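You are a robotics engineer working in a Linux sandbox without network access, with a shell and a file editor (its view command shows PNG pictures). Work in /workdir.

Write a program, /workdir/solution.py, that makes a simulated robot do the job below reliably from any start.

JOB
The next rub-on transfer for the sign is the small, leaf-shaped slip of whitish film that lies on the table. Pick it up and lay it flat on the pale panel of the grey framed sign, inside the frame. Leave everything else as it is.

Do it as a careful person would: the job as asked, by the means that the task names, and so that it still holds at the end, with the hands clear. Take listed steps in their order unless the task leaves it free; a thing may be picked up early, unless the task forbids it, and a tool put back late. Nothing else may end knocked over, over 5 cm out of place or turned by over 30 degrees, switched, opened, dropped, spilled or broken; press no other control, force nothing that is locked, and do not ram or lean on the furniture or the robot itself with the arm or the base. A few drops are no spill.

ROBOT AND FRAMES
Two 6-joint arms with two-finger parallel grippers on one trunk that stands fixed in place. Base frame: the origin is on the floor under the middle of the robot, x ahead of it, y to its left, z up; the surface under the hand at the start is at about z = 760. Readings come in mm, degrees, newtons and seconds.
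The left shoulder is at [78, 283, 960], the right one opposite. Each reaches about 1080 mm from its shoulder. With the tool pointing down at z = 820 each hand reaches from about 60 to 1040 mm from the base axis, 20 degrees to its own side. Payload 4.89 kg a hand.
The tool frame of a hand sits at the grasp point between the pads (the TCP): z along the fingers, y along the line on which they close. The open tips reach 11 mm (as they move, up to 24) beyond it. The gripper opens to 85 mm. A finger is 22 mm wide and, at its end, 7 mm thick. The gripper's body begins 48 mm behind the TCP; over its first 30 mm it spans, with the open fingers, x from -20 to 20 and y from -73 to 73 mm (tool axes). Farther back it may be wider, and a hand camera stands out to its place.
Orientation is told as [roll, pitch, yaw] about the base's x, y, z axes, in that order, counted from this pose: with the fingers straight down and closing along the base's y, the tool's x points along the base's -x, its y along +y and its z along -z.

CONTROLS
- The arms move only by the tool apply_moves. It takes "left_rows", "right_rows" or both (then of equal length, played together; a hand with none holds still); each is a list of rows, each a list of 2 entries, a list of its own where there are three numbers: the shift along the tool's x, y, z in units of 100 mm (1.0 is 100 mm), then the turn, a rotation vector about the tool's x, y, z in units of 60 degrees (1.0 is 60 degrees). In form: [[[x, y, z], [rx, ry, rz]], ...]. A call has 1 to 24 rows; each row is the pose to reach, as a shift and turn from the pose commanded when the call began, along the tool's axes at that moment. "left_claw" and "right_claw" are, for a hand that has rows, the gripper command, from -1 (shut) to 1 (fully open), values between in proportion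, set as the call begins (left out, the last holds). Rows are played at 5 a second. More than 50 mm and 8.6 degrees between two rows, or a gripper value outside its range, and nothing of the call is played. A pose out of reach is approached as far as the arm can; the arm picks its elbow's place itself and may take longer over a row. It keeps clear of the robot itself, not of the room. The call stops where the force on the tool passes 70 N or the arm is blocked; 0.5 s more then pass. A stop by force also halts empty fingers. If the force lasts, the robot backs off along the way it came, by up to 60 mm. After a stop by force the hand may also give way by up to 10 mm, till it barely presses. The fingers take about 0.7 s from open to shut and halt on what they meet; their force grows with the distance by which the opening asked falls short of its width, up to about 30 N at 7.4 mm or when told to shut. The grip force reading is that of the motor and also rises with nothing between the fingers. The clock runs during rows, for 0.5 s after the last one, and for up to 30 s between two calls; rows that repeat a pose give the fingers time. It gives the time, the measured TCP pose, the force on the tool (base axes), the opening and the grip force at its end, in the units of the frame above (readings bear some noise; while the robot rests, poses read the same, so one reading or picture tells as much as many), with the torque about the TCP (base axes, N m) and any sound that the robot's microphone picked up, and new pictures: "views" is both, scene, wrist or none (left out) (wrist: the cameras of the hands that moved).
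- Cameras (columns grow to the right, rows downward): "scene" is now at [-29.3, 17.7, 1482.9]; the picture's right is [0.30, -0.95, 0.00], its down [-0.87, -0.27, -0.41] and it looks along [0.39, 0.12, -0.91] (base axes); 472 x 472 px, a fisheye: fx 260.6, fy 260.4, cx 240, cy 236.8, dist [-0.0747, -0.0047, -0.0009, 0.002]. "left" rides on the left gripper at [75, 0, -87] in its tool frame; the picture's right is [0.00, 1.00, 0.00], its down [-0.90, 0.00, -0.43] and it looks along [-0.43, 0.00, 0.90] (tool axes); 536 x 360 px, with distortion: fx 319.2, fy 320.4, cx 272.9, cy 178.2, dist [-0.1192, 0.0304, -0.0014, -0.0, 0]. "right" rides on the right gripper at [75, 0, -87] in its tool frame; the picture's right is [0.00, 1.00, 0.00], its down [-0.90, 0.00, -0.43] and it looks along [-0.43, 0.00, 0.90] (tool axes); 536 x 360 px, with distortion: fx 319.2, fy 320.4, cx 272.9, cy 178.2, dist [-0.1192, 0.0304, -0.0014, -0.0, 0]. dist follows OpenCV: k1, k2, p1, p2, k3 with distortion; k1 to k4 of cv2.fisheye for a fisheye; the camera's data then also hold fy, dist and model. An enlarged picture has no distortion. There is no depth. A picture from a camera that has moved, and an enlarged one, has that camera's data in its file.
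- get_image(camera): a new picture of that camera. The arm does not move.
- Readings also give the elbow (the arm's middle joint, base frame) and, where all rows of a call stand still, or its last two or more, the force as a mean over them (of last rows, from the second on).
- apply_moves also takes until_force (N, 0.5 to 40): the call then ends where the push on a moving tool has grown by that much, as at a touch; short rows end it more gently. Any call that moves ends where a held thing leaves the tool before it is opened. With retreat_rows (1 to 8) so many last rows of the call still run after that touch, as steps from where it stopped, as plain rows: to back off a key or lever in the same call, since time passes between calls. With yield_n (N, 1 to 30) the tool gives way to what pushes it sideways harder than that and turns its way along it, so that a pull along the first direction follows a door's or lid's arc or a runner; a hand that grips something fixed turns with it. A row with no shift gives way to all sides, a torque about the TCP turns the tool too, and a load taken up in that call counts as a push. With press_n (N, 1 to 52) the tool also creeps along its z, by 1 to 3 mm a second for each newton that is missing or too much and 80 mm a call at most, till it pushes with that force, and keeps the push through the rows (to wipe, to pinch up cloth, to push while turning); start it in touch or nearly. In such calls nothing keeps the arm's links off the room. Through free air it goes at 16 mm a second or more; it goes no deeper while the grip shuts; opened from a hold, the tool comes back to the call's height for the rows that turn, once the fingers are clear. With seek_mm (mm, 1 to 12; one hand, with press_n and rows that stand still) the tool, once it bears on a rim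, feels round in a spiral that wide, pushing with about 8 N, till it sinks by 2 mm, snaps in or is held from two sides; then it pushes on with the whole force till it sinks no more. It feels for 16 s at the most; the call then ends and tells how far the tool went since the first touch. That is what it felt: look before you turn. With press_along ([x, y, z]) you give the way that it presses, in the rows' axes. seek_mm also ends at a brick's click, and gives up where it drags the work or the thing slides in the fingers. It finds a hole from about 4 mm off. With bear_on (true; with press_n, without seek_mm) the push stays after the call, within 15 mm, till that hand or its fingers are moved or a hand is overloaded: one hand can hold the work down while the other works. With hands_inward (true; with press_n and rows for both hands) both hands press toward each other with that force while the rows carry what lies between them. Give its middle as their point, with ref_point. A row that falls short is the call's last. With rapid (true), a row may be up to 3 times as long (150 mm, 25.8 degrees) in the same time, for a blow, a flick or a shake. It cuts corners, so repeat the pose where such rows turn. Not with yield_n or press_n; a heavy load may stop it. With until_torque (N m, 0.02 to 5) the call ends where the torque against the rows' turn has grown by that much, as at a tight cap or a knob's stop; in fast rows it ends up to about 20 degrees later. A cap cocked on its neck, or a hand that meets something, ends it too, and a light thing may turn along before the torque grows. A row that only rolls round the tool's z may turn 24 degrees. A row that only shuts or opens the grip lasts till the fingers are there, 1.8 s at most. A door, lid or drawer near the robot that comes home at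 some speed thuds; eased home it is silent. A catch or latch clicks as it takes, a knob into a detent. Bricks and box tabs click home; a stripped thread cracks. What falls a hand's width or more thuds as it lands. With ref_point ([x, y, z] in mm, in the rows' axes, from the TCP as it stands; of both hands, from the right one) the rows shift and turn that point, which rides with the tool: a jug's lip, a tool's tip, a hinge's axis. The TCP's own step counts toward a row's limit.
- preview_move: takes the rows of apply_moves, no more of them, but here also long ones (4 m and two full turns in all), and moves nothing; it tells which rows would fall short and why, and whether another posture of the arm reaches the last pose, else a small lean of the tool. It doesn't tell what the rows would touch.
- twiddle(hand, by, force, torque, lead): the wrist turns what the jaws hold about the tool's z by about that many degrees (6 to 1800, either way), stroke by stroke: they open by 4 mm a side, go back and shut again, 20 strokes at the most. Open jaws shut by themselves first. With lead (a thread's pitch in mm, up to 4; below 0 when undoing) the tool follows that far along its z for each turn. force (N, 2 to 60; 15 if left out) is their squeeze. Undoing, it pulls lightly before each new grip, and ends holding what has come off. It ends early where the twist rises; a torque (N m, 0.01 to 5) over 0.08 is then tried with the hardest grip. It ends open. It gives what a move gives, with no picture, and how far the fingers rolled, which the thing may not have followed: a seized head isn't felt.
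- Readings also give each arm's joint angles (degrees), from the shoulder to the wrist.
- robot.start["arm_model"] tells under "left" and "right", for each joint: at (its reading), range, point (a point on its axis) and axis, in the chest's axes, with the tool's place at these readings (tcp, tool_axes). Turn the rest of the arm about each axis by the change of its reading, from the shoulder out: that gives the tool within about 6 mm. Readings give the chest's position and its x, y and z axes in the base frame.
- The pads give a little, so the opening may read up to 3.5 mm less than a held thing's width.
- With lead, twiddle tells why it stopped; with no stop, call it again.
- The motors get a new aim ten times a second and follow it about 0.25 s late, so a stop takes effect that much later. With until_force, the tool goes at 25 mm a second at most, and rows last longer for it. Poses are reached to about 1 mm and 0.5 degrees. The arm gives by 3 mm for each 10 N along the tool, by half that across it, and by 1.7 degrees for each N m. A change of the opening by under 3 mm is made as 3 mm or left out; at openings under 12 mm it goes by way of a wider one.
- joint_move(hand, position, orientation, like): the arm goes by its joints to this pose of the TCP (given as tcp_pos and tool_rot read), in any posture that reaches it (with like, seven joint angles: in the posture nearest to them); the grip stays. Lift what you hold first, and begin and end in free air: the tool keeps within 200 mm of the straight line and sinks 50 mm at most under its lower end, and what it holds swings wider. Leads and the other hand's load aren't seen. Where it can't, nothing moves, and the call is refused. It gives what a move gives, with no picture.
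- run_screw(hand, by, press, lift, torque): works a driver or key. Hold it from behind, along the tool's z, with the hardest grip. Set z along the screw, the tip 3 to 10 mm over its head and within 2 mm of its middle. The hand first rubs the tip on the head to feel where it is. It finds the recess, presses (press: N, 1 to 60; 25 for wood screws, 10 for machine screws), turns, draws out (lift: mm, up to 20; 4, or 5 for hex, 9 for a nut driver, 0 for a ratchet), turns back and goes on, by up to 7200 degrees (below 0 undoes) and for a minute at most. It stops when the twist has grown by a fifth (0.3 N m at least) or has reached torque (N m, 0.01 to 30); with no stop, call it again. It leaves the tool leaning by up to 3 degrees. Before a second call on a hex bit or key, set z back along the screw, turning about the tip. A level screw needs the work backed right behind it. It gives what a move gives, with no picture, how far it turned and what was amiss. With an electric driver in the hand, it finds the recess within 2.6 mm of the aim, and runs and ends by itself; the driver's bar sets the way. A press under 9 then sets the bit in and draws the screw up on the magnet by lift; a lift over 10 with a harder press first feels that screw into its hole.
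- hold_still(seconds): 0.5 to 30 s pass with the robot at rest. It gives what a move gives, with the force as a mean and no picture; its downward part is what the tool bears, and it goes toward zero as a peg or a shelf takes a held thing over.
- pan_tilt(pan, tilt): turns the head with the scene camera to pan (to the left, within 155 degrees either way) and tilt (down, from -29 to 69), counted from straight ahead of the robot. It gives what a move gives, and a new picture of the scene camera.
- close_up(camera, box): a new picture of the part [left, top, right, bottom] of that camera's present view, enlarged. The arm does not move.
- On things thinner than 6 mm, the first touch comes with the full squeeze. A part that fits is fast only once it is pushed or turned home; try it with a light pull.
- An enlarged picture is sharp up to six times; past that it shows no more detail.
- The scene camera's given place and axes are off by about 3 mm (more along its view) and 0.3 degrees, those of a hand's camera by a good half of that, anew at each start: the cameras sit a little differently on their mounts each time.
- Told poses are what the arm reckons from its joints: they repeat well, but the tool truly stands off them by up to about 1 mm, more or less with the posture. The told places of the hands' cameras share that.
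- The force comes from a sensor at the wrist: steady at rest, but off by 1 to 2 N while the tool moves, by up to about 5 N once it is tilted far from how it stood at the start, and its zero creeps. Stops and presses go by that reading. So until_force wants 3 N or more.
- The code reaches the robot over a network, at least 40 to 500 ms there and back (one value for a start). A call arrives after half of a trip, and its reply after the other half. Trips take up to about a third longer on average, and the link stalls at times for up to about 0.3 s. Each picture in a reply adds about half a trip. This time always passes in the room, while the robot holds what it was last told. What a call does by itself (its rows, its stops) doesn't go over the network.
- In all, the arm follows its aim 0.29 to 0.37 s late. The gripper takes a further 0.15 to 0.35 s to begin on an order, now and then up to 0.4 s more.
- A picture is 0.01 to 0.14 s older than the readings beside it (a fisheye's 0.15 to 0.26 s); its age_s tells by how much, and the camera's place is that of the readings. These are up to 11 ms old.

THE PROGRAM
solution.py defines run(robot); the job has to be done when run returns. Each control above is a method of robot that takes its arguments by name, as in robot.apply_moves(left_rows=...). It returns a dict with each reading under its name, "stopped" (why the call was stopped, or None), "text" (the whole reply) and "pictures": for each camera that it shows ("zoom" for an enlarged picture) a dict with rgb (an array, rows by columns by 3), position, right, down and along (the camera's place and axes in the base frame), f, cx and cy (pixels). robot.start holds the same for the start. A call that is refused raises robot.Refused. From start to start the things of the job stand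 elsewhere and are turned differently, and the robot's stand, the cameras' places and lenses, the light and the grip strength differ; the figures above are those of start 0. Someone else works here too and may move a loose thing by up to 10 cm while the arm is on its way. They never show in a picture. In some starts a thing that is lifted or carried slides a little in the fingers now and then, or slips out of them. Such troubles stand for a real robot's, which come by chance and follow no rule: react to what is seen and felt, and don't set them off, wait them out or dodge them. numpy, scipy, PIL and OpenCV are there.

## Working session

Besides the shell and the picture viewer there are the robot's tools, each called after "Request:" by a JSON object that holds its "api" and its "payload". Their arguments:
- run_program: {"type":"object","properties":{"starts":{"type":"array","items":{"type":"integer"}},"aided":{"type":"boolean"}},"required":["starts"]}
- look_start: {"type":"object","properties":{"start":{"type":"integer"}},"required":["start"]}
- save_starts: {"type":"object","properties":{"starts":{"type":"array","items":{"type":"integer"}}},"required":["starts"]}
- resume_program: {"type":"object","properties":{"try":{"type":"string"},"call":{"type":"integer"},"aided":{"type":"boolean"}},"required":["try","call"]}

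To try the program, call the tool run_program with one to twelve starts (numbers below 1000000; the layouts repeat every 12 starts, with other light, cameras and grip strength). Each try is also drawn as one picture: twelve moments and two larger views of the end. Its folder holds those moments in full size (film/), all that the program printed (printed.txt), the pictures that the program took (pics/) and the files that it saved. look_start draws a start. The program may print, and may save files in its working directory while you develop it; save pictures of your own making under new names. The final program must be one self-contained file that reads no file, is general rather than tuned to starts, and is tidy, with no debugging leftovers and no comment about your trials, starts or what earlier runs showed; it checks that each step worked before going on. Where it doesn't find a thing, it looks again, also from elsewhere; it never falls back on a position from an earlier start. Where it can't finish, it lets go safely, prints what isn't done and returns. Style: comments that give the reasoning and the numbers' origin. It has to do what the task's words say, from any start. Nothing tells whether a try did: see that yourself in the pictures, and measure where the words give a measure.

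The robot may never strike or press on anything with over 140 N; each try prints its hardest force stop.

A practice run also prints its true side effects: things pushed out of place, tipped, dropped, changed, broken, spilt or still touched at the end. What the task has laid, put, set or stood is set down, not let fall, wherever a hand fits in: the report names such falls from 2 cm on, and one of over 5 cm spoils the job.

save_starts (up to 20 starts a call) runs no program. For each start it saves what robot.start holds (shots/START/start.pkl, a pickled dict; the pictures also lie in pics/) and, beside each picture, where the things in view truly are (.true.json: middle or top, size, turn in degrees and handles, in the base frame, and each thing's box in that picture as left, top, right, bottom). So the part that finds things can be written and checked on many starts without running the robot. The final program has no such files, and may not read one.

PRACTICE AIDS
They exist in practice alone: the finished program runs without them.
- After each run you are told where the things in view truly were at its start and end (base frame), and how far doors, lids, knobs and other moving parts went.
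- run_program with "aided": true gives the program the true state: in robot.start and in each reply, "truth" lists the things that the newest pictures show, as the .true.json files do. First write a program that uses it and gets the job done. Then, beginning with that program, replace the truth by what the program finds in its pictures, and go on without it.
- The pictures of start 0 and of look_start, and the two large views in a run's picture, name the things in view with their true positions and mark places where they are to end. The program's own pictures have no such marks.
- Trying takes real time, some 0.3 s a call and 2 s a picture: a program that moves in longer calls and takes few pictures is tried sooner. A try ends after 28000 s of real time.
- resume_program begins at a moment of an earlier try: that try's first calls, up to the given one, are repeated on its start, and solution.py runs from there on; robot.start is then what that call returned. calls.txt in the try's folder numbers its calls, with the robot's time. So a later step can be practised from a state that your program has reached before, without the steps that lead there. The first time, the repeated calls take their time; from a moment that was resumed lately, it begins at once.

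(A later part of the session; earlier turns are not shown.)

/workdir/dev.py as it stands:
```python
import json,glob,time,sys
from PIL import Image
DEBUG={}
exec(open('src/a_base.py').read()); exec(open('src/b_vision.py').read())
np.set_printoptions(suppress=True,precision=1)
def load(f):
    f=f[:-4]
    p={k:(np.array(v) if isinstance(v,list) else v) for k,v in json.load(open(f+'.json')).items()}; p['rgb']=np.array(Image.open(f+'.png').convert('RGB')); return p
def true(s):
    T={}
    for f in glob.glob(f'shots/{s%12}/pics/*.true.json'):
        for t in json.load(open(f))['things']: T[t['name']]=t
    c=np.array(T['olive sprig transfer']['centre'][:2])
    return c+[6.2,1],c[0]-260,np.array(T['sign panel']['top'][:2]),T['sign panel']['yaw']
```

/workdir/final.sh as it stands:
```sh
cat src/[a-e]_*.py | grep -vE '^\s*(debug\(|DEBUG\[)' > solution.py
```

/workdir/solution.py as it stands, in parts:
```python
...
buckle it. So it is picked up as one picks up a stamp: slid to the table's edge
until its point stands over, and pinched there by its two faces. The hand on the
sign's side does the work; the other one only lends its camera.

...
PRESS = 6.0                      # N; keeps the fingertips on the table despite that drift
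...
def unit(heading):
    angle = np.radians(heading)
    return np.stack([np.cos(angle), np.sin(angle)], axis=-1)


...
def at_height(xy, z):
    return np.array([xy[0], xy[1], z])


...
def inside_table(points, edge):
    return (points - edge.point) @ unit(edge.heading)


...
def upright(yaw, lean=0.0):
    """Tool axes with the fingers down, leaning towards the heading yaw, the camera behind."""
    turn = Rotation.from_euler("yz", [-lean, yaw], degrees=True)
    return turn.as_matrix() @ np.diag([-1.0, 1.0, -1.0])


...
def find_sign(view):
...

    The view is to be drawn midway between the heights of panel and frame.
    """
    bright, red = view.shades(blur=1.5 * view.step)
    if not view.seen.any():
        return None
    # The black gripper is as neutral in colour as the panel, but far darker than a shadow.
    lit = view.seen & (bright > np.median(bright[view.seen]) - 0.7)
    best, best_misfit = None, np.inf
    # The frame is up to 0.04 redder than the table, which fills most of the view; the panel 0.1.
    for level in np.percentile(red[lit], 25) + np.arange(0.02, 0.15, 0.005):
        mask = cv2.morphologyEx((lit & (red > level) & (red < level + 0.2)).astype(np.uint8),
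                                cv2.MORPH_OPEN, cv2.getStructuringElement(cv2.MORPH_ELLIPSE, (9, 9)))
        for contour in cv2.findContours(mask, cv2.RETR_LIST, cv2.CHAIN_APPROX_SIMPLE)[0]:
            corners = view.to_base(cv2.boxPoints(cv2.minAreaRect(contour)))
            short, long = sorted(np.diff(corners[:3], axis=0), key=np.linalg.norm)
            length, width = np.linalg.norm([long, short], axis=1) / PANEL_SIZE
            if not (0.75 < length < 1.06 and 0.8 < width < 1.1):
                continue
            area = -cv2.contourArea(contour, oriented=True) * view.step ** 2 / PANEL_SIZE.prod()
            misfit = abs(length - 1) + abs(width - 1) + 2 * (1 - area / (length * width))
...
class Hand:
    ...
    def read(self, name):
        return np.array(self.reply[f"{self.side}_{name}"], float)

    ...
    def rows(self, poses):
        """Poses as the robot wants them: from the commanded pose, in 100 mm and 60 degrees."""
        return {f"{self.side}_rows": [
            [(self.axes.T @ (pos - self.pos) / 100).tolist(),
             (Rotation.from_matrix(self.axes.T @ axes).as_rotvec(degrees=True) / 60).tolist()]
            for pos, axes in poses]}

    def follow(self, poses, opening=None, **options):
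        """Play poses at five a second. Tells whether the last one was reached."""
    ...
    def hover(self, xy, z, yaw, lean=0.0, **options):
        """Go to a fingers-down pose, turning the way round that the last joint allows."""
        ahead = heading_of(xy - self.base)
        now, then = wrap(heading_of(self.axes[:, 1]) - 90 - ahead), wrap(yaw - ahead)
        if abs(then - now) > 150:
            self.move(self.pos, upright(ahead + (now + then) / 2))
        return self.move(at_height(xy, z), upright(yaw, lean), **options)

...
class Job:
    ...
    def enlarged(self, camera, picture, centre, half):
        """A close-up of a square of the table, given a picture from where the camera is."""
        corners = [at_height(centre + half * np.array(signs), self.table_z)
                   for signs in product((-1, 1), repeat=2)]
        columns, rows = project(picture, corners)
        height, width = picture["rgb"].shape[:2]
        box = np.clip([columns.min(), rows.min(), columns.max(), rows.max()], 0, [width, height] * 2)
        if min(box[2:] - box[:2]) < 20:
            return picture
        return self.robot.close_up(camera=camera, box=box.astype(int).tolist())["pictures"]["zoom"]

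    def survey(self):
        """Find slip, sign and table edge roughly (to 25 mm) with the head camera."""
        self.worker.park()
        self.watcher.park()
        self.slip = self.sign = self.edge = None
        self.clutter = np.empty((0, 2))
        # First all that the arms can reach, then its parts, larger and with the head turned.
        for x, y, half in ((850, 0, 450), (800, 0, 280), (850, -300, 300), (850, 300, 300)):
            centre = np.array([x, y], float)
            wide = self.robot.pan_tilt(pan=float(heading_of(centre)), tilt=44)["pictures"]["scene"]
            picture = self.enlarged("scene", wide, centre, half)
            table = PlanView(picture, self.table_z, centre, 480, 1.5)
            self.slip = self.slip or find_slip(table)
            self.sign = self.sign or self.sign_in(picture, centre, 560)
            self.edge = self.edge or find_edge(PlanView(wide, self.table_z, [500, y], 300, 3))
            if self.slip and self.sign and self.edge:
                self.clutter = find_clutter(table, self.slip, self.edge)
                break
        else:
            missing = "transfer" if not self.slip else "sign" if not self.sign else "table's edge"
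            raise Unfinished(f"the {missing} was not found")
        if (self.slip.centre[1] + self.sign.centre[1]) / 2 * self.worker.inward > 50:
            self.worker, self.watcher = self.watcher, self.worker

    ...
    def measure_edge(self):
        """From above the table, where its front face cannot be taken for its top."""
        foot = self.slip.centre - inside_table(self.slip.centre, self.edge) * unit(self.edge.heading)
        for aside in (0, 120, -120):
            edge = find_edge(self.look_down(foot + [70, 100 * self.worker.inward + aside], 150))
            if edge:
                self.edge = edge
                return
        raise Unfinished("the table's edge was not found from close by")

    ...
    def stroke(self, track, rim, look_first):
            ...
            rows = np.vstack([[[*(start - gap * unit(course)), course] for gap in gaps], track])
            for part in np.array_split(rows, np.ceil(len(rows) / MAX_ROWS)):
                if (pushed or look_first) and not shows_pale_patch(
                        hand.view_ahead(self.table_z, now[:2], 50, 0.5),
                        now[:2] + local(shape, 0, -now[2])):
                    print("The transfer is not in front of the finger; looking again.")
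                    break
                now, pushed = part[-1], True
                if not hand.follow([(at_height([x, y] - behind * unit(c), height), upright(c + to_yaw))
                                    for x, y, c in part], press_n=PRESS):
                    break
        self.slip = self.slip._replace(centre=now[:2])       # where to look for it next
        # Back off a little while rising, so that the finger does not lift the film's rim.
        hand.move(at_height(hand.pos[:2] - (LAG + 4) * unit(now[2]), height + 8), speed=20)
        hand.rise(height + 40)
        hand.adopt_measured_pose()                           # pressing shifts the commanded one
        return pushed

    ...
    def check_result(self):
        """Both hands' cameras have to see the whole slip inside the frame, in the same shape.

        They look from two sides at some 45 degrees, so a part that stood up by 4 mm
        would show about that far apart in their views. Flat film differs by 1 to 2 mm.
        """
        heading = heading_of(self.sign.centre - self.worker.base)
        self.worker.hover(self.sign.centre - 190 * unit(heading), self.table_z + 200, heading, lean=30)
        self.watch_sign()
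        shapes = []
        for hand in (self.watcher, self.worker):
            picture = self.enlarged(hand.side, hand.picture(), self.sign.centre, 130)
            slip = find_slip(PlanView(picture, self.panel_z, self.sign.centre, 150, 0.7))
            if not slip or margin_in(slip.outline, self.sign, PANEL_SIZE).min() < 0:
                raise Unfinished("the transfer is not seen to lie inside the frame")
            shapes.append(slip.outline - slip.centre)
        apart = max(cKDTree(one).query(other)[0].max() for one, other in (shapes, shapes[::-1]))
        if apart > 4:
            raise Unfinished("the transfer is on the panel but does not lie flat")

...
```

```bash
cd /workdir && python3 - <<'EOF'
import glob
def sub(old,new):
    hits=[f for f in glob.glob('src/[a-e]_*.py') if old in open(f).read()]
    assert len(hits)==1,(old,hits)
    s=open(hits[0]).read(); assert s.count(old)==1
    open(hits[0],'w').write(s.replace(old,new))
sub('''    best, best_misfit = None, np.inf
    # The frame is up''','''    speck = cv2.getStructuringElement(cv2.MORPH_ELLIPSE, (9, 9))
    best, best_misfit = None, np.inf
    # The frame is up''')
sub('''cv2.MORPH_OPEN, cv2.getStructuringElement(cv2.MORPH_ELLIPSE, (9, 9)))''','''cv2.MORPH_OPEN, speck)''')
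sub('''        box = np.clip([columns.min(), rows.min(), columns.max(), rows.max()], 0, [width, height] * 2)
''','''        box = np.clip([columns.min(), rows.min(), columns.max(), rows.max()],
                      0, [width, height] * 2)
''')
sub('''        foot = self.slip.centre - inside_table(self.slip.centre, self.edge) * unit(self.edge.heading)
''','''        centre = self.slip.centre
        foot = centre - inside_table(centre, self.edge) * unit(self.edge.heading)
''')
sub('''                if not hand.follow([(at_height([x, y] - behind * unit(c), height), upright(c + to_yaw))
                                    for x, y, c in part], press_n=PRESS):
''','''                poses = [(at_height([x, y] - behind * unit(c), height), upright(c + to_yaw))
                         for x, y, c in part]
                if not hand.follow(poses, press_n=PRESS):
''')
sub('''        self.worker.hover(self.sign.centre - 190 * unit(heading), self.table_z + 200, heading, lean=30)
''','''        place = self.sign.centre - 190 * unit(heading)
        self.worker.hover(place, self.table_z + 200, heading, lean=30)
''')
sub('''        if (self.slip.centre[1] + self.sign.centre[1]) / 2 * self.worker.inward > 50:
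''','''        # The hands swap parts where the work lies clearly on the other one's side.
        if (self.slip.centre[1] + self.sign.centre[1]) / 2 * self.worker.inward > 50:
''')
sub('''The hand on the
sign's side does the work; the other one only lends its camera.''','''The nearer hand
does the work; the other one only lends its camera.''')
EOF
bash final.sh; awk 'length>100{print FILENAME": "FNR}' solution.py; grep -ci debug solution.py; python3 -c "import solution"; head -12 solution.py; cp solution.py final_candidate.py; md5sum solution.py
```

```text
0
"""Lay the leaf-shaped transfer flat on the panel of the framed sign.

No finger gets under film that lies flat, and a grip across its edges would
buckle it. So it is picked up as one picks up a stamp: slid to the table's edge
until its point stands over, and pinched there by its two faces. The nearer hand
does the work; the other one only lends its camera.

Lengths are in mm and angles in degrees, in the base frame. A heading is an angle
about z, counted from straight ahead.
"""
from collections import namedtuple
from contextlib import suppress
7bd2f36c8005404aca2b4cfd4f7d2a20  solution.py
```

Request:
{"api": "run_program", "payload": {"starts": [240000,312001,48002,720003,156004,84005,960006,432007,276008,648009,19210,804011]}}

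```text
start 240000: the program ran to its end; ended at 107 s after 54 calls; force stops 0; side effects: none; picture: runs/035_start240000/film.png
truly, at the start (base frame, mm): olive sprig transfer middle [800.0, -100.0, 760.0], its own corners [[800.0, -87.0, 760.0], [764.0, -116.0, 760.0], [833.0, -102.0, 760.0], [838.0, -83.0, 760.0]], 100% lying open; sign panel top [1019.0, -75.0, 767.0], turned -94.0 degrees; burnisher middle [675.0, -303.0, 765.0], turned -90.0 degrees
truly, at the end (base frame, mm): olive sprig transfer middle [1016.0, -76.0, 767.0], its own corners [[1015.0, -63.0, 767.0], [982.0, -94.0, 767.0], [1049.0, -76.0, 767.0], [1053.0, -57.0, 767.0]], 100% lying open; sign panel top [1019.0, -75.0, 767.0], turned -94.0 degrees; framed sign middle [1019.0, -75.0, 767.0], turned -94.0 degrees; white backing board middle [933.0, 168.0, 761.0], turned -77.0 degrees; printout middle [1001.0, 204.0, 763.0], its own corners [[941.0, 279.0, 763.0], [944.0, 127.0, 763.0], [1060.0, 129.0, 763.0], [1057.0, 281.0, 761.0]], 100% lying open; lid middle [1110.0, 300.0, 839.0], turned -100.0 degrees; burnisher middle [675.0, -303.0, 765.0], turned -90.0 degrees; bare wood plaque middle [910.0, 370.0, 766.0], turned -87.0 degrees; chalk paint pot middle [1110.0, 300.0, 801.0], turned -100.0 degrees; paint brush middle [1015.0, 370.0, 767.0], turned 88.0 degrees; brush rinsing jar middle [1130.0, 420.0, 812.0], turned -90.0 degrees; metal word middle [1158.0, -179.0, 761.0], turned -114.0 degrees; craft stick middle [1215.0, 235.0, 761.0], turned -78.0 degrees; wooden heart middle [1072.0, -401.0, 762.0], turned -70.0 degrees; glue gun trigger middle [920.0, -508.0, 775.0], slid to -0.0 (shut 0.0, open 12.0); hot glue gun middle [920.0, -505.0, 775.0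], turned -90.0 degrees
truly, parts that move: glue gun switch slides from 0 (shut) to 8 (open) mm: 0 at the start, 0 to 0 on the way, 0 at the end; loaded glue stick slides from 0 (shut) to 50 (open) mm: 0 at the start, 0 to 0 on the way, 0 at the end; glue gun trigger slides from 0 (shut) to 12 (open) mm: -0 at the start, -0 to -0 on the way, -0 at the end
The transfer lies flat on the panel, inside the frame.

start 312001: the program ran to its end; ended at 109 s after 54 calls; force stops 0; side effects: none; picture: runs/035_start312001/film.png
truly, at the start (base frame, mm): olive sprig transfer middle [800.0, -100.0, 760.0], its own corners [[800.0, -87.0, 760.0], [764.0, -116.0, 760.0], [833.0, -102.0, 760.0], [838.0, -83.0, 760.0]], 100% lying open; sign panel top [983.0, -238.0, 767.0], turned 7.0 degrees; burnisher middle [675.0, -303.0, 765.0], turned -90.0 degrees; glue gun switch middle [885.0, -540.0, 792.0], slid to 0.0 (shut 0.0, open 8.0); hot glue gun middle [920.0, -505.0, 775.0], turned -90.0 degrees; glue gun trigger middle [920.0, -508.0, 775.0], slid to -0.0 (shut 0.0, open 12.0); silicone glue mat middle [925.0, -520.0, 761.0], turned -88.0 degrees; framed sign middle [983.0, -238.0, 768.0], turned 7.0 degrees
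truly, at the end (base frame, mm): olive sprig transfer middle [980.0, -238.0, 767.0], its own corners [[981.0, -225.0, 767.0], [943.0, -251.0, 767.0], [1013.0, -243.0, 767.0], [1019.0, -225.0, 767.0]], 100% lying open; sign panel top [983.0, -238.0, 767.0], turned 7.0 degrees; burnisher middle [675.0, -303.0, 765.0], turned -90.0 degrees; framed sign middle [983.0, -238.0, 768.0], turned 7.0 degrees; white backing board middle [933.0, 168.0, 761.0], turned -77.0 degrees; glue gun trigger middle [920.0, -508.0, 775.0], slid to -0.0 (shut 0.0, open 12.0); hot glue gun middle [920.0, -505.0, 775.0], turned -90.0 degrees; printout middle [1001.0, 204.0, 763.0], its own corners [[941.0, 279.0, 763.0], [944.0, 127.0, 763.0], [1060.0, 129.0, 763.0], [1057.0, 281.0, 761.0]], 100% lying open; silicone glue mat middle [925.0, -520.0, 761.0], turned -88.0 degrees; wooden heart middle [1072.0, -401.0, 762.0], turned -70.0 degrees; lid middle [1110.0, 300.0, 839.0], turned -100.0 degrees; wooden star middle [1087.0, -465.0, 762.0], turned -98.0 degrees; bare wood plaque middle [910.0, 370.0, 766.0], turned -87.0 degrees; chalk paint pot middle [1110.0, 300.0, 801.0], turned -100.0 degrees; metal word middle [1158.0, -179.0, 761.0], turned -114.0 degrees; paint brush middle [1015.0, 370.0, 767.0], turned 88.0 degrees
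truly, parts that move: glue gun switch slides from 0 (shut) to 8 (open) mm: 0 at the start, 0 to 0 on the way, 0 at the end; glue gun trigger slides from 0 (shut) to 12 (open) mm: -0 at the start, -0 to -0 on the way, -0 at the end; loaded glue stick slides from 0 (shut) to 50 (open) mm: 0 at the start, 0 to 0 on the way, 0 at the end
The transfer lies flat on the panel, inside the frame.

start 48002: the program ran to its end; ended at 104 s after 54 calls; force stops 0; side effects: none; picture: runs/035_start48002/film.png
truly, at the start (base frame, mm): olive sprig transfer middle [750.0, -150.0, 760.0], its own corners [[750.0, -137.0, 760.0], [714.0, -166.0, 760.0], [783.0, -152.0, 760.0], [788.0, -133.0, 760.0]], 100% lying open; sign panel top [984.0, -152.0, 767.0], turned -91.0 degrees; burnisher middle [625.0, -353.0, 765.0], turned -90.0 degrees; bare wood plaque middle [860.0, 320.0, 766.0], turned -87.0 degrees; white backing board middle [883.0, 118.0, 761.0], turned -77.0 degrees; printout middle [951.0, 154.0, 763.0], its own corners [[891.0, 229.0, 763.0], [894.0, 77.0, 763.0], [1010.0, 79.0, 763.0], [1007.0, 231.0, 761.0]], 100% lying open; paint brush middle [965.0, 320.0, 767.0], turned 88.0 degrees; old wood plaque middle [850.0, 515.0, 766.0], turned -94.0 degrees; lid middle [1060.0, 250.0, 839.0], turned -100.0 degrees; chalk paint pot middle [1060.0, 250.0, 801.0], turned -100.0 degrees
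truly, at the end (base frame, mm): olive sprig transfer middle [979.0, -150.0, 767.0], its own corners [[978.0, -137.0, 767.0], [944.0, -166.0, 767.0], [1012.0, -152.0, 767.0], [1017.0, -134.0, 767.0]], 100% lying open; sign panel top [984.0, -152.0, 767.0], turned -91.0 degrees; white backing board middle [883.0, 118.0, 761.0], turned -77.0 degrees; framed sign middle [984.0, -152.0, 768.0], turned -91.0 degrees; printout middle [951.0, 154.0, 763.0], its own corners [[891.0, 229.0, 763.0], [894.0, 77.0, 763.0], [1010.0, 79.0, 763.0], [1007.0, 231.0, 761.0]], 100% lying open; lid middle [1060.0, 250.0, 839.0], turned -100.0 degrees; burnisher middle [625.0, -353.0, 765.0], turned -90.0 degrees; chalk paint pot middle [1060.0, 250.0, 801.0], turned -100.0 degrees; bare wood plaque middle [860.0, 320.0, 766.0], turned -87.0 degrees; paint brush middle [965.0, 320.0, 767.0], turned 88.0 degrees; metal word middle [1108.0, -229.0, 761.0], turned -114.0 degrees; brush rinsing jar middle [1080.0, 370.0, 812.0], turned -90.0 degrees; craft stick middle [1165.0, 185.0, 761.0], turned -78.0 degrees; wooden heart middle [1022.0, -451.0, 762.0], turned -70.0 degrees; glue gun trigger middle [870.0, -558.0, 775.0], slid to -0.0 (shut 0.0, open 12.0); hot glue gun middle [870.0, -555.0, 775.0], turned -90.0 degrees
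truly, parts that move: glue gun switch slides from 0 (shut) to 8 (open) mm: 0 at the start, 0 to 0 on the way, 0 at the end; loaded glue stick slides from 0 (shut) to 50 (open) mm: 0 at the start, 0 to 0 on the way, 0 at the end; glue gun trigger slides from 0 (shut) to 12 (open) mm: -0 at the start, -0 to -0 on the way, -0 at the end
The transfer lies flat on the panel, inside the frame.

start 720003: the program ran to its end; ended at 118 s after 54 calls; force stops 0; side effects: none; picture: runs/035_start720003/film.png
truly, at the start (base frame, mm): olive sprig transfer middle [750.0, -100.0, 760.0], its own corners [[750.0, -87.0, 760.0], [714.0, -116.0, 760.0], [783.0, -102.0, 760.0], [788.0, -83.0, 760.0]], 100% lying open; sign panel top [975.0, -181.0, 767.0], turned -109.0 degrees; white backing board middle [883.0, 168.0, 761.0], turned -77.0 degrees; burnisher middle [625.0, -303.0, 765.0], turned -90.0 degrees; bare wood plaque middle [860.0, 370.0, 766.0], turned -87.0 degrees; printout middle [951.0, 204.0, 763.0], its own corners [[891.0, 279.0, 763.0], [894.0, 127.0, 763.0], [1010.0, 129.0, 763.0], [1007.0, 281.0, 761.0]], 100% lying open; glue gun switch middle [835.0, -540.0, 792.0], slid to 0.0 (shut 0.0, open 8.0); paint brush middle [965.0, 370.0, 767.0], turned 88.0 degrees; hot glue gun middle [870.0, -505.0, 775.0], turned -90.0 degrees; loaded glue stick middle [835.0, -573.0, 776.0], slid to 0.0 (shut 0.0, open 50.0); silicone glue mat middle [875.0, -520.0, 761.0], turned -88.0 degrees; chalk paint pot middle [1060.0, 300.0, 801.0], turned -100.0 degrees; old wood plaque middle [850.0, 565.0, 766.0], turned -94.0 degrees
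truly, at the end (base frame, mm): olive sprig transfer middle [973.0, -183.0, 767.0], its own corners [[973.0, -170.0, 767.0], [938.0, -199.0, 767.0], [1006.0, -185.0, 767.0], [1012.0, -167.0, 767.0]], 100% lying open; sign panel top [975.0, -181.0, 767.0], turned -109.0 degrees; burnisher middle [625.0, -303.0, 765.0], turned -90.0 degrees; framed sign middle [975.0, -181.0, 768.0], turned -109.0 degrees; white backing board middle [883.0, 168.0, 761.0], turned -77.0 degrees; printout middle [951.0, 204.0, 763.0], its own corners [[891.0, 279.0, 763.0], [894.0, 127.0, 763.0], [1010.0, 129.0, 763.0], [1007.0, 281.0, 761.0]], 100% lying open; lid middle [1060.0, 300.0, 839.0], turned -100.0 degrees; glue gun trigger middle [870.0, -508.0, 775.0], slid to -0.0 (shut 0.0, open 12.0); wooden heart middle [1022.0, -401.0, 762.0], turned -70.0 degrees; hot glue gun middle [870.0, -505.0, 775.0], turned -90.0 degrees; chalk paint pot middle [1060.0, 300.0, 801.0], turned -100.0 degrees; silicone glue mat middle [875.0, -520.0, 761.0], turned -88.0 degrees; bare wood plaque middle [860.0, 370.0, 766.0], turned -87.0 degrees; metal word middle [1108.0, -179.0, 761.0], turned -114.0 degrees; wooden star middle [1037.0, -465.0, 762.0], turned -98.0 degrees; paint brush middle [965.0, 370.0, 767.0], turned 88.0 degrees
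truly, parts that move: glue gun switch slides from 0 (shut) to 8 (open) mm: 0 at the start, 0 to 0 on the way, 0 at the end; loaded glue stick slides from 0 (shut) to 50 (open) mm: 0 at the start, 0 to 0 on the way, 0 at the end; glue gun trigger slides from 0 (shut) to 12 (open) mm: -0 at the start, -0 to -0 on the way, -0 at the end
The transfer lies flat on the panel, inside the frame.

start 156004: the program ran to its end; ended at 114 s after 54 calls; force stops 0; side effects: none; picture: runs/035_start156004/film.png
truly, at the start (base frame, mm): olive sprig transfer middle [800.0, -100.0, 760.0], its own corners [[800.0, -87.0, 760.0], [764.0, -116.0, 760.0], [833.0, -102.0, 760.0], [838.0, -83.0, 760.0]], 100% lying open; sign panel top [1018.0, -47.0, 767.0], turned -179.0 degrees; burnisher middle [675.0, -303.0, 765.0], turned -90.0 degrees; hot glue gun middle [920.0, -505.0, 775.0], turned -90.0 degrees; glue gun trigger middle [920.0, -508.0, 775.0], slid to -0.0 (shut 0.0, open 12.0); silicone glue mat middle [925.0, -520.0, 761.0], turned -88.0 degrees; bare wood plaque middle [910.0, 370.0, 766.0], turned -87.0 degrees
truly, at the end (base frame, mm): olive sprig transfer middle [1015.0, -50.0, 767.0], its own corners [[1013.0, -37.0, 767.0], [982.0, -69.0, 767.0], [1048.0, -49.0, 767.0], [1051.0, -30.0, 767.0]], 100% lying open; sign panel top [1018.0, -47.0, 767.0], turned -179.0 degrees; lid middle [1110.0, 300.0, 839.0], turned -100.0 degrees; framed sign middle [1018.0, -47.0, 768.0], turned -179.0 degrees; white backing board middle [933.0, 168.0, 761.0], turned -77.0 degrees; printout middle [1001.0, 204.0, 763.0], its own corners [[941.0, 279.0, 763.0], [944.0, 127.0, 763.0], [1060.0, 129.0, 763.0], [1057.0, 281.0, 761.0]],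 100% lying open; bare wood plaque middle [910.0, 370.0, 766.0], turned -87.0 degrees; chalk paint pot middle [1110.0, 300.0, 801.0], turned -100.0 degrees; paint brush middle [1015.0, 370.0, 767.0], turned 88.0 degrees; burnisher middle [675.0, -303.0, 765.0], turned -90.0 degrees; brush rinsing jar middle [1130.0, 420.0, 812.0], turned -90.0 degrees; metal word middle [1158.0, -179.0, 760.0], turned -114.0 degrees; craft stick middle [1215.0, 235.0, 761.0], turned -78.0 degrees; wooden heart middle [1072.0, -401.0, 762.0], turned -70.0 degrees; old wood plaque middle [900.0, 565.0, 766.0], turned -94.0 degrees; glue gun trigger middle [920.0, -508.0, 775.0], slid to -0.0 (shut 0.0, open 12.0)
truly, parts that move: glue gun trigger slides from 0 (shut) to 12 (open) mm: -0 at the start, -0 to -0 on the way, -0 at the end; glue gun switch slides from 0 (shut) to 8 (open) mm: 0 at the start, 0 to 0 on the way, 0 at the end; loaded glue stick slides from 0 (shut) to 50 (open) mm: 0 at the start, 0 to 0 on the way, 0 at the end
The transfer lies flat on the panel, inside the frame.

start 84005: the program ran to its end; ended at 113 s after 54 calls; force stops 0; side effects: none; picture: runs/035_start84005/film.png
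truly, at the start (base frame, mm): olive sprig transfer middle [800.0, -100.0, 760.0], its own corners [[800.0, -87.0, 760.0], [764.0, -116.0, 760.0], [833.0, -102.0, 760.0], [838.0, -83.0, 760.0]], 100% lying open; sign panel top [990.0, -131.0, 767.0], turned -77.0 degrees; burnisher middle [675.0, -303.0, 765.0], turned -90.0 degrees
truly, at the end (base frame, mm): olive sprig transfer middle [990.0, -128.0, 767.0], its own corners [[989.0, -115.0, 767.0], [956.0, -145.0, 767.0], [1023.0, -128.0, 767.0], [1027.0, -109.0, 767.0]], 100% lying open; sign panel top [990.0, -131.0, 767.0], turned -77.0 degrees; burnisher middle [675.0, -303.0, 765.0], turned -90.0 degrees; framed sign middle [990.0, -131.0, 768.0], turned -77.0 degrees; white backing board middle [933.0, 168.0, 761.0], turned -77.0 degrees; printout middle [1001.0, 204.0, 763.0], its own corners [[941.0, 279.0, 763.0], [944.0, 127.0, 763.0], [1060.0, 129.0, 763.0], [1057.0, 281.0, 761.0]], 100% lying open; lid middle [1110.0, 300.0, 839.0], turned -100.0 degrees; bare wood plaque middle [910.0, 370.0, 766.0], turned -87.0 degrees; chalk paint pot middle [1110.0, 300.0, 801.0], turned -100.0 degrees; paint brush middle [1015.0, 370.0, 767.0], turned 88.0 degrees; glue gun trigger middle [920.0, -508.0, 775.0], slid to -0.0 (shut 0.0, open 12.0); wooden heart middle [1072.0, -401.0, 762.0], turned -70.0 degrees; hot glue gun middle [920.0, -505.0, 775.0], turned -90.0 degrees; metal word middle [1158.0, -179.0, 761.0], turned -114.0 degrees; silicone glue mat middle [925.0, -520.0, 761.0], turned -88.0 degrees; brush rinsing jar middle [1130.0, 420.0, 812.0], turned -90.0 degrees
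truly, parts that move: glue gun switch slides from 0 (shut) to 8 (open) mm: 0 at the start, 0 to 0 on the way, 0 at the end; loaded glue stick slides from 0 (shut) to 50 (open) mm: 0 at the start, 0 to 0 on the way, 0 at the end; glue gun trigger slides from 0 (shut) to 12 (open) mm: -0 at the start, -0 to -0 on the way, -0 at the end
The transfer lies flat on the panel, inside the frame.

start 960006: the program ran to its end; ended at 117 s after 54 calls; force stops 0; side effects: none; picture: runs/035_start960006/film.png
truly, at the start (base frame, mm): olive sprig transfer middle [800.0, -50.0, 760.0], its own corners [[800.0, -37.0, 760.0], [764.0, -66.0, 760.0], [833.0, -52.0, 760.0], [838.0, -33.0, 760.0]], 100% lying open; sign panel top [1009.0, -138.0, 767.0], turned 114.0 degrees; burnisher middle [675.0, -253.0, 765.0], turned -90.0 degrees; glue gun switch middle [885.0, -490.0, 792.0], slid to 0.0 (shut 0.0, open 8.0); hot glue gun middle [920.0, -455.0, 775.0], turned -90.0 degrees; white backing board middle [933.0, 218.0, 761.0], turned -77.0 degrees; glue gun trigger middle [920.0, -458.0, 775.0], slid to -0.0 (shut 0.0, open 12.0); silicone glue mat middle [925.0, -470.0, 761.0], turned -88.0 degrees; bare wood plaque middle [910.0, 420.0, 766.0], turned -87.0 degrees; printout middle [1001.0, 254.0, 763.0], its own corners [[941.0, 329.0, 763.0], [944.0, 177.0, 763.0], [1060.0, 179.0, 763.0], [1057.0, 331.0, 761.0]], 100% lying open
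truly, at the end (base frame, mm): olive sprig transfer middle [1013.0, -139.0, 767.0], its own corners [[1013.0, -126.0, 767.0], [978.0, -156.0, 767.0], [1047.0, -141.0, 767.0], [1051.0, -123.0, 767.0]], 100% lying open; sign panel top [1009.0, -138.0, 767.0], turned 114.0 degrees; burnisher middle [675.0, -253.0, 765.0], turned -90.0 degrees; framed sign middle [1009.0, -138.0, 768.0], turned 114.0 degrees; white backing board middle [933.0, 218.0, 761.0], turned -77.0 degrees; printout middle [1001.0, 254.0, 763.0], its own corners [[941.0, 329.0, 763.0], [944.0, 177.0, 763.0], [1060.0, 179.0, 763.0], [1057.0, 331.0, 761.0]], 100% lying open; glue gun trigger middle [920.0, -458.0, 775.0], slid to -0.0 (shut 0.0, open 12.0); hot glue gun middle [920.0, -455.0, 775.0], turned -90.0 degrees; lid middle [1110.0, 350.0, 839.0], turned -100.0 degrees; wooden heart middle [1072.0, -351.0, 762.0], turned -70.0 degrees; silicone glue mat middle [925.0, -470.0, 761.0], turned -88.0 degrees; chalk paint pot middle [1110.0, 350.0, 801.0], turned -100.0 degrees; bare wood plaque middle [910.0, 420.0, 766.0], turned -87.0 degrees; metal word middle [1158.0, -129.0, 761.0], turned -114.0 degrees; wooden star middle [1087.0, -415.0, 762.0], turned -98.0 degrees; paint brush middle [1015.0, 420.0, 767.0], turned 88.0 degrees
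truly, parts that move: glue gun switch slides from 0 (shut) to 8 (open) mm: 0 at the start, 0 to 0 on the way, 0 at the end; glue gun trigger slides from 0 (shut) to 12 (open) mm: -0 at the start, -0 to -0 on the way, -0 at the end; loaded glue stick slides from 0 (shut) to 50 (open) mm: 0 at the start, 0 to 0 on the way, 0 at the end
The transfer lies flat on the panel, inside the frame.

start 432007: the program ran to its end; ended at 108 s after 55 calls; force stops 0; side effects: none; picture: runs/035_start432007/film.png
truly, at the start (base frame, mm): olive sprig transfer middle [750.0, -50.0, 760.0], its own corners [[750.0, -37.0, 760.0], [714.0, -66.0, 760.0], [783.0, -52.0, 760.0], [788.0, -33.0, 760.0]], 100% lying open; sign panel top [1009.0, -121.0, 767.0], turned 90.0 degrees; burnisher middle [625.0, -253.0, 765.0], turned -90.0 degrees; bare wood plaque middle [860.0, 420.0, 766.0], turned -87.0 degrees; white backing board middle [883.0, 218.0, 761.0], turned -77.0 degrees; glue gun switch middle [835.0, -490.0, 792.0], slid to 0.0 (shut 0.0, open 8.0); hot glue gun middle [870.0, -455.0, 775.0], turned -90.0 degrees; silicone glue mat middle [875.0, -470.0, 761.0], turned -88.0 degrees; loaded glue stick middle [835.0, -523.0, 776.0], slid to 0.0 (shut 0.0, open 50.0); printout middle [951.0, 254.0, 763.0], its own corners [[891.0, 329.0, 763.0], [894.0, 177.0, 763.0], [1010.0, 179.0, 763.0], [1007.0, 331.0, 761.0]], 100% lying open
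truly, at the end (base frame, mm): olive sprig transfer middle [1015.0, -126.0, 767.0], its own corners [[1014.0, -112.0, 767.0], [980.0, -142.0, 767.0], [1048.0, -126.0, 767.0], [1052.0, -108.0, 767.0]], 100% lying open; sign panel top [1009.0, -121.0, 767.0], turned 90.0 degrees; framed sign middle [1009.0, -121.0, 768.0], turned 90.0 degrees; white backing board middle [883.0, 218.0, 761.0], turned -77.0 degrees; printout middle [951.0, 254.0, 763.0], its own corners [[891.0, 329.0, 763.0], [894.0, 177.0, 763.0], [1010.0, 179.0, 763.0], [1007.0, 331.0, 761.0]], 100% lying open; burnisher middle [625.0, -253.0, 765.0], turned -90.0 degrees; lid middle [1060.0, 350.0, 839.0], turned -100.0 degrees; wooden heart middle [1022.0, -351.0, 762.0], turned -70.0 degrees; glue gun trigger middle [870.0, -458.0, 775.0], slid to -0.0 (shut 0.0, open 12.0); chalk paint pot middle [1060.0, 350.0, 801.0], turned -100.0 degrees; metal word middle [1108.0, -129.0, 760.0], turned -114.0 degrees; hot glue gun middle [870.0, -455.0, 775.0], turned -90.0 degrees; silicone glue mat middle [875.0, -470.0, 761.0], turned -88.0 degrees; wooden star middle [1037.0, -416.0, 762.0], turned -98.0 degrees; bare wood plaque middle [860.0, 420.0, 766.0], turned -87.0 degrees; paint brush middle [965.0, 420.0, 767.0], turned 88.0 degrees
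truly, parts that move: glue gun switch slides from 0 (shut) to 8 (open) mm: 0 at the start, 0 to 0 on the way, 0 at the end; loaded glue stick slides from 0 (shut) to 50 (open) mm: 0 at the start, 0 to 0 on the way, 0 at the end; glue gun trigger slides from 0 (shut) to 12 (open) mm: -0 at the start, -0 to -0 on the way, -0 at the end
The transfer lies flat on the panel, inside the frame.

start 276008: the program ran to its end; ended at 131 s after 54 calls; force stops 0; side effects: none; picture: runs/035_start276008/film.png
truly, at the start (base frame, mm): olive sprig transfer middle [750.0, -150.0, 760.0], its own corners [[750.0, -137.0, 760.0], [714.0, -166.0, 760.0], [783.0, -152.0, 760.0], [788.0, -133.0, 760.0]], 100% lying open; sign panel top [964.0, -223.0, 767.0], turned -100.0 degrees; burnisher middle [625.0, -353.0, 765.0], turned -90.0 degrees; hot glue gun middle [870.0, -555.0, 775.0], turned -90.0 degrees; glue gun trigger middle [870.0, -558.0, 775.0], slid to -0.0 (shut 0.0, open 12.0); loaded glue stick middle [835.0, -623.0, 776.0], slid to 0.0 (shut 0.0, open 50.0); silicone glue mat middle [875.0, -570.0, 761.0], turned -88.0 degrees; white backing board middle [883.0, 118.0, 761.0], turned -77.0 degrees; bare wood plaque middle [860.0, 320.0, 766.0], turned -87.0 degrees
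truly, at the end (base frame, mm): olive sprig transfer middle [954.0, -227.0, 767.0], its own corners [[955.0, -214.0, 767.0], [918.0, -241.0, 767.0], [987.0, -231.0, 767.0], [994.0, -213.0, 767.0]], 100% lying open; sign panel top [964.0, -223.0, 767.0], turned -100.0 degrees; burnisher middle [625.0, -353.0, 765.0], turned -90.0 degrees; white backing board middle [883.0, 118.0, 761.0], turned -77.0 degrees; framed sign middle [964.0, -223.0, 767.0], turned -100.0 degrees; printout middle [951.0, 154.0, 763.0], its own corners [[891.0, 229.0, 763.0], [894.0, 77.0, 763.0], [1010.0, 79.0, 763.0], [1007.0, 231.0, 761.0]], 100% lying open; lid middle [1060.0, 250.0, 839.0], turned -100.0 degrees; glue gun trigger middle [870.0, -558.0, 775.0], slid to -0.0 (shut 0.0, open 12.0); chalk paint pot middle [1060.0, 250.0, 801.0], turned -100.0 degrees; hot glue gun middle [870.0, -555.0, 775.0], turned -90.0 degrees; bare wood plaque middle [860.0, 320.0, 766.0], turned -87.0 degrees; wooden heart middle [1022.0, -451.0, 762.0], turned -70.0 degrees; silicone glue mat middle [875.0, -570.0, 761.0], turned -88.0 degrees; paint brush middle [965.0, 320.0, 767.0], turned 88.0 degrees; metal word middle [1108.0, -229.0, 761.0], turned -114.0 degrees; wooden star middle [1037.0, -515.0, 762.0], turned -98.0 degrees
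truly, parts that move: glue gun trigger slides from 0 (shut) to 12 (open) mm: -0 at the start, -0 to -0 on the way, -0 at the end; loaded glue stick slides from 0 (shut) to 50 (open) mm: 0 at the start, 0 to 0 on the way, 0 at the end; glue gun switch slides from 0 (shut) to 8 (open) mm: 0 at the start, 0 to 0 on the way, 0 at the end
The transfer lies flat on the panel, inside the frame.

start 648009: the program ran to its end; ended at 105 s after 54 calls; force stops 0; side effects: none; picture: runs/035_start648009/film.png
truly, at the start (base frame, mm): olive sprig transfer middle [800.0, -50.0, 760.0], its own corners [[800.0, -37.0, 760.0], [764.0, -66.0, 760.0], [833.0, -52.0, 760.0], [838.0, -33.0, 760.0]], 100% lying open; sign panel top [1021.0, -65.0, 767.0], turned 85.0 degrees; burnisher middle [675.0, -253.0, 765.0], turned -90.0 degrees; hot glue gun middle [920.0, -455.0, 775.0], turned -90.0 degrees; glue gun trigger middle [920.0, -458.0, 775.0], slid to -0.0 (shut 0.0, open 12.0); loaded glue stick middle [885.0, -523.0, 776.0], slid to 0.0 (shut 0.0, open 50.0); silicone glue mat middle [925.0, -470.0, 761.0], turned -88.0 degrees; bare wood plaque middle [910.0, 420.0, 766.0], turned -87.0 degrees; white backing board middle [933.0, 218.0, 761.0], turned -77.0 degrees; wooden heart middle [1072.0, -351.0, 762.0], turned -70.0 degrees; wooden star middle [1087.0, -416.0, 762.0], turned -98.0 degrees
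truly, at the end (base frame, mm): olive sprig transfer middle [1019.0, -70.0, 767.0], its own corners [[1017.0, -56.0, 767.0], [985.0, -88.0, 767.0], [1052.0, -69.0, 767.0], [1056.0, -50.0, 767.0]], 100% lying open; sign panel top [1021.0, -65.0, 767.0], turned 85.0 degrees; white backing board middle [933.0, 218.0, 761.0], turned -77.0 degrees; framed sign middle [1021.0, -65.0, 768.0], turned 85.0 degrees; printout middle [1001.0, 254.0, 763.0], its own corners [[941.0, 329.0, 763.0], [944.0, 177.0, 763.0], [1060.0, 179.0, 763.0], [1057.0, 331.0, 761.0]], 100% lying open; burnisher middle [675.0, -253.0, 765.0], turned -90.0 degrees; lid middle [1110.0, 350.0, 839.0], turned -100.0 degrees; chalk paint pot middle [1110.0, 350.0, 801.0], turned -100.0 degrees; bare wood plaque middle [910.0, 420.0, 766.0], turned -87.0 degrees; paint brush middle [1015.0, 420.0, 767.0], turned 88.0 degrees; metal word middle [1158.0, -129.0, 761.0], turned -114.0 degrees; wooden heart middle [1072.0, -351.0, 762.0], turned -70.0 degrees; glue gun trigger middle [920.0, -458.0, 775.0], slid to -0.0 (shut 0.0, open 12.0); hot glue gun middle [920.0, -455.0, 775.0], turned -90.0 degrees; brush rinsing jar middle [1130.0, 470.0, 812.0], turned -90.0 degrees; silicone glue mat middle [925.0, -470.0, 761.0], turned -88.0 degrees
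truly, parts that move: glue gun trigger slides from 0 (shut) to 12 (open) mm: -0 at the start, -0 to -0 on the way, -0 at the end; loaded glue stick slides from 0 (shut) to 50 (open) mm: 0 at the start, 0 to 0 on the way, 0 at the end; glue gun switch slides from 0 (shut) to 8 (open) mm: 0 at the start, 0 to 0 on the way, 0 at the end
The transfer lies flat on the panel, inside the frame.

start 19210: the program ran to its end; ended at 124 s after 54 calls; force stops 0; side effects: none; picture: runs/035_start19210/film.png
truly, at the start (base frame, mm): olive sprig transfer middle [800.0, -100.0, 760.0], its own corners [[800.0, -87.0, 760.0], [764.0, -116.0, 760.0], [833.0, -102.0, 760.0], [838.0, -83.0, 760.0]], 100% lying open; sign panel top [965.0, -156.0, 766.0], turned -98.0 degrees; burnisher middle [675.0, -303.0, 765.0], turned -90.0 degrees; bare wood plaque middle [910.0, 370.0, 766.0], turned -87.0 degrees; white backing board middle [933.0, 168.0, 761.0], turned -77.0 degrees
truly, at the end (base frame, mm): olive sprig transfer middle [960.0, -159.0, 767.0], its own corners [[960.0, -146.0, 767.0], [925.0, -175.0, 767.0], [993.0, -161.0, 767.0], [998.0, -143.0, 767.0]], 100% lying open; sign panel top [965.0, -156.0, 766.0], turned -98.0 degrees; burnisher middle [675.0, -303.0, 765.0], turned -90.0 degrees; framed sign middle [965.0, -156.0, 767.0], turned -98.0 degrees; white backing board middle [933.0, 168.0, 761.0], turned -77.0 degrees; printout middle [1001.0, 204.0, 763.0], its own corners [[941.0, 279.0, 763.0], [944.0, 127.0, 763.0], [1060.0, 129.0, 763.0], [1057.0, 281.0, 761.0]], 100% lying open; lid middle [1110.0, 300.0, 839.0], turned -100.0 degrees; bare wood plaque middle [910.0, 370.0, 766.0], turned -87.0 degrees; glue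 gun trigger middle [920.0, -508.0, 775.0], slid to -0.0 (shut 0.0, open 12.0); chalk paint pot middle [1110.0, 300.0, 801.0], turned -100.0 degrees; hot glue gun middle [920.0, -505.0, 775.0], turned -90.0 degrees; paint brush middle [1015.0, 370.0, 767.0], turned 88.0 degrees; silicone glue mat middle [925.0, -520.0, 761.0], turned -88.0 degrees; wooden heart middle [1072.0, -401.0, 762.0], turned -70.0 degrees; metal word middle [1158.0, -179.0, 760.0], turned -114.0 degrees; wooden star middle [1087.0, -466.0, 762.0], turned -98.0 degrees
truly, parts that move: glue gun switch slides from 0 (shut) to 8 (open) mm: 0 at the start, 0 to 0 on the way, 0 at the end; loaded glue stick slides from 0 (shut) to 50 (open) mm: 0 at the start, 0 to 0 on the way, 0 at the end; glue gun trigger slides from 0 (shut) to 12 (open) mm: -0 at the start, -0 to -0 on the way, -0 at the end
The transfer lies flat on the panel, inside the frame.

start 804011: the program ran to its end; ended at 106 s after 54 calls; force stops 0; side effects: none; picture: runs/035_start804011/film.png
truly, at the start (base frame, mm): olive sprig transfer middle [800.0, -150.0, 760.0], its own corners [[800.0, -137.0, 760.0], [764.0, -166.0, 760.0], [833.0, -152.0, 760.0], [838.0, -133.0, 760.0]], 100% lying open; sign panel top [971.0, -182.0, 766.0], turned 80.0 degrees; burnisher middle [675.0, -353.0, 765.0], turned -90.0 degrees; framed sign middle [971.0, -182.0, 767.0], turned 80.0 degrees
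truly, at the end (base frame, mm): olive sprig transfer middle [971.0, -185.0, 767.0], its own corners [[971.0, -172.0, 767.0], [935.0, -200.0, 767.0], [1004.0, -188.0, 767.0], [1009.0, -170.0, 767.0]], 100% lying open; sign panel top [971.0, -182.0, 766.0], turned 80.0 degrees; burnisher middle [675.0, -353.0, 765.0], turned -90.0 degrees; framed sign middle [971.0, -182.0, 767.0], turned 80.0 degrees; white backing board middle [933.0, 118.0, 761.0], turned -77.0 degrees; printout middle [1001.0, 154.0, 763.0], its own corners [[941.0, 229.0, 763.0], [944.0, 77.0, 763.0], [1060.0, 79.0, 763.0], [1057.0, 231.0, 761.0]], 100% lying open; lid middle [1110.0, 250.0, 839.0], turned -100.0 degrees; bare wood plaque middle [910.0, 320.0, 766.0], turned -87.0 degrees; chalk paint pot middle [1110.0, 250.0, 801.0], turned -100.0 degrees; paint brush middle [1015.0, 320.0, 767.0], turned 88.0 degrees; glue gun trigger middle [920.0, -558.0, 775.0], slid to -0.0 (shut 0.0, open 12.0); hot glue gun middle [920.0, -555.0, 775.0], turned -90.0 degrees; wooden heart middle [1072.0, -451.0, 762.0], turned -70.0 degrees; silicone glue mat middle [925.0, -570.0, 761.0], turned -88.0 degrees; metal word middle [1158.0, -229.0, 760.0], turned -114.0 degrees; brush rinsing jar middle [1130.0, 370.0, 812.0], turned -90.0 degrees
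truly, parts that move: glue gun switch slides from 0 (shut) to 8 (open) mm: 0 at the start, 0 to 0 on the way, 0 at the end; loaded glue stick slides from 0 (shut) to 50 (open) mm: 0 at the start, 0 to 0 on the way, 0 at the end; glue gun trigger slides from 0 (shut) to 12 (open) mm: -0 at the start, -0 to -0 on the way, -0 at the end
The transfer lies flat on the panel, inside the frame.
```

```bash
cd /workdir && cat t4.py; python3 t4.py runs/035_start*; ls runs/035_start276008 runs/035_start276008/film; cat runs/035_start*/printed.txt | sort | uniq -c; md5sum solution.py
```

```text
from dev import *
ims=[]
for d in sys.argv[1:]:
    s=int(d.split('start')[1]); c,e,g,yaw=true(s)
    col=[]
    for f in sorted(glob.glob(d+'/pics/*zoom.png'))[-2:]:
        v=PlanView(load(f),767,g,55,0.4).rgb[60:-60]
        lo,hi=np.percentile(v,[1,99.9]); col.append(np.clip((v-lo)/(hi-lo)*255,0,255).astype(np.uint8))
    ims.append(np.vstack(col))
while len(ims)%4: ims.append(ims[0]*0)
Image.fromarray(np.vstack([np.hstack(ims[i:i+4]) for i in range(0,len(ims),4)])).save('pics/m.png')
runs/035_start276008:
calls.txt
film
film.png
pics
printed.txt
solution.py

runs/035_start276008/film:
00_0s.png
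01_12s.png
02_20s.png
03_37s.png
04_50s.png
05_64s.png
06_70s.png
07_87s.png
08_100s.png
09_112s.png
10_119s.png
11_131s.png
     12 The transfer lies flat on the panel, inside the frame.
7bd2f36c8005404aca2b4cfd4f7d2a20  solution.py
```

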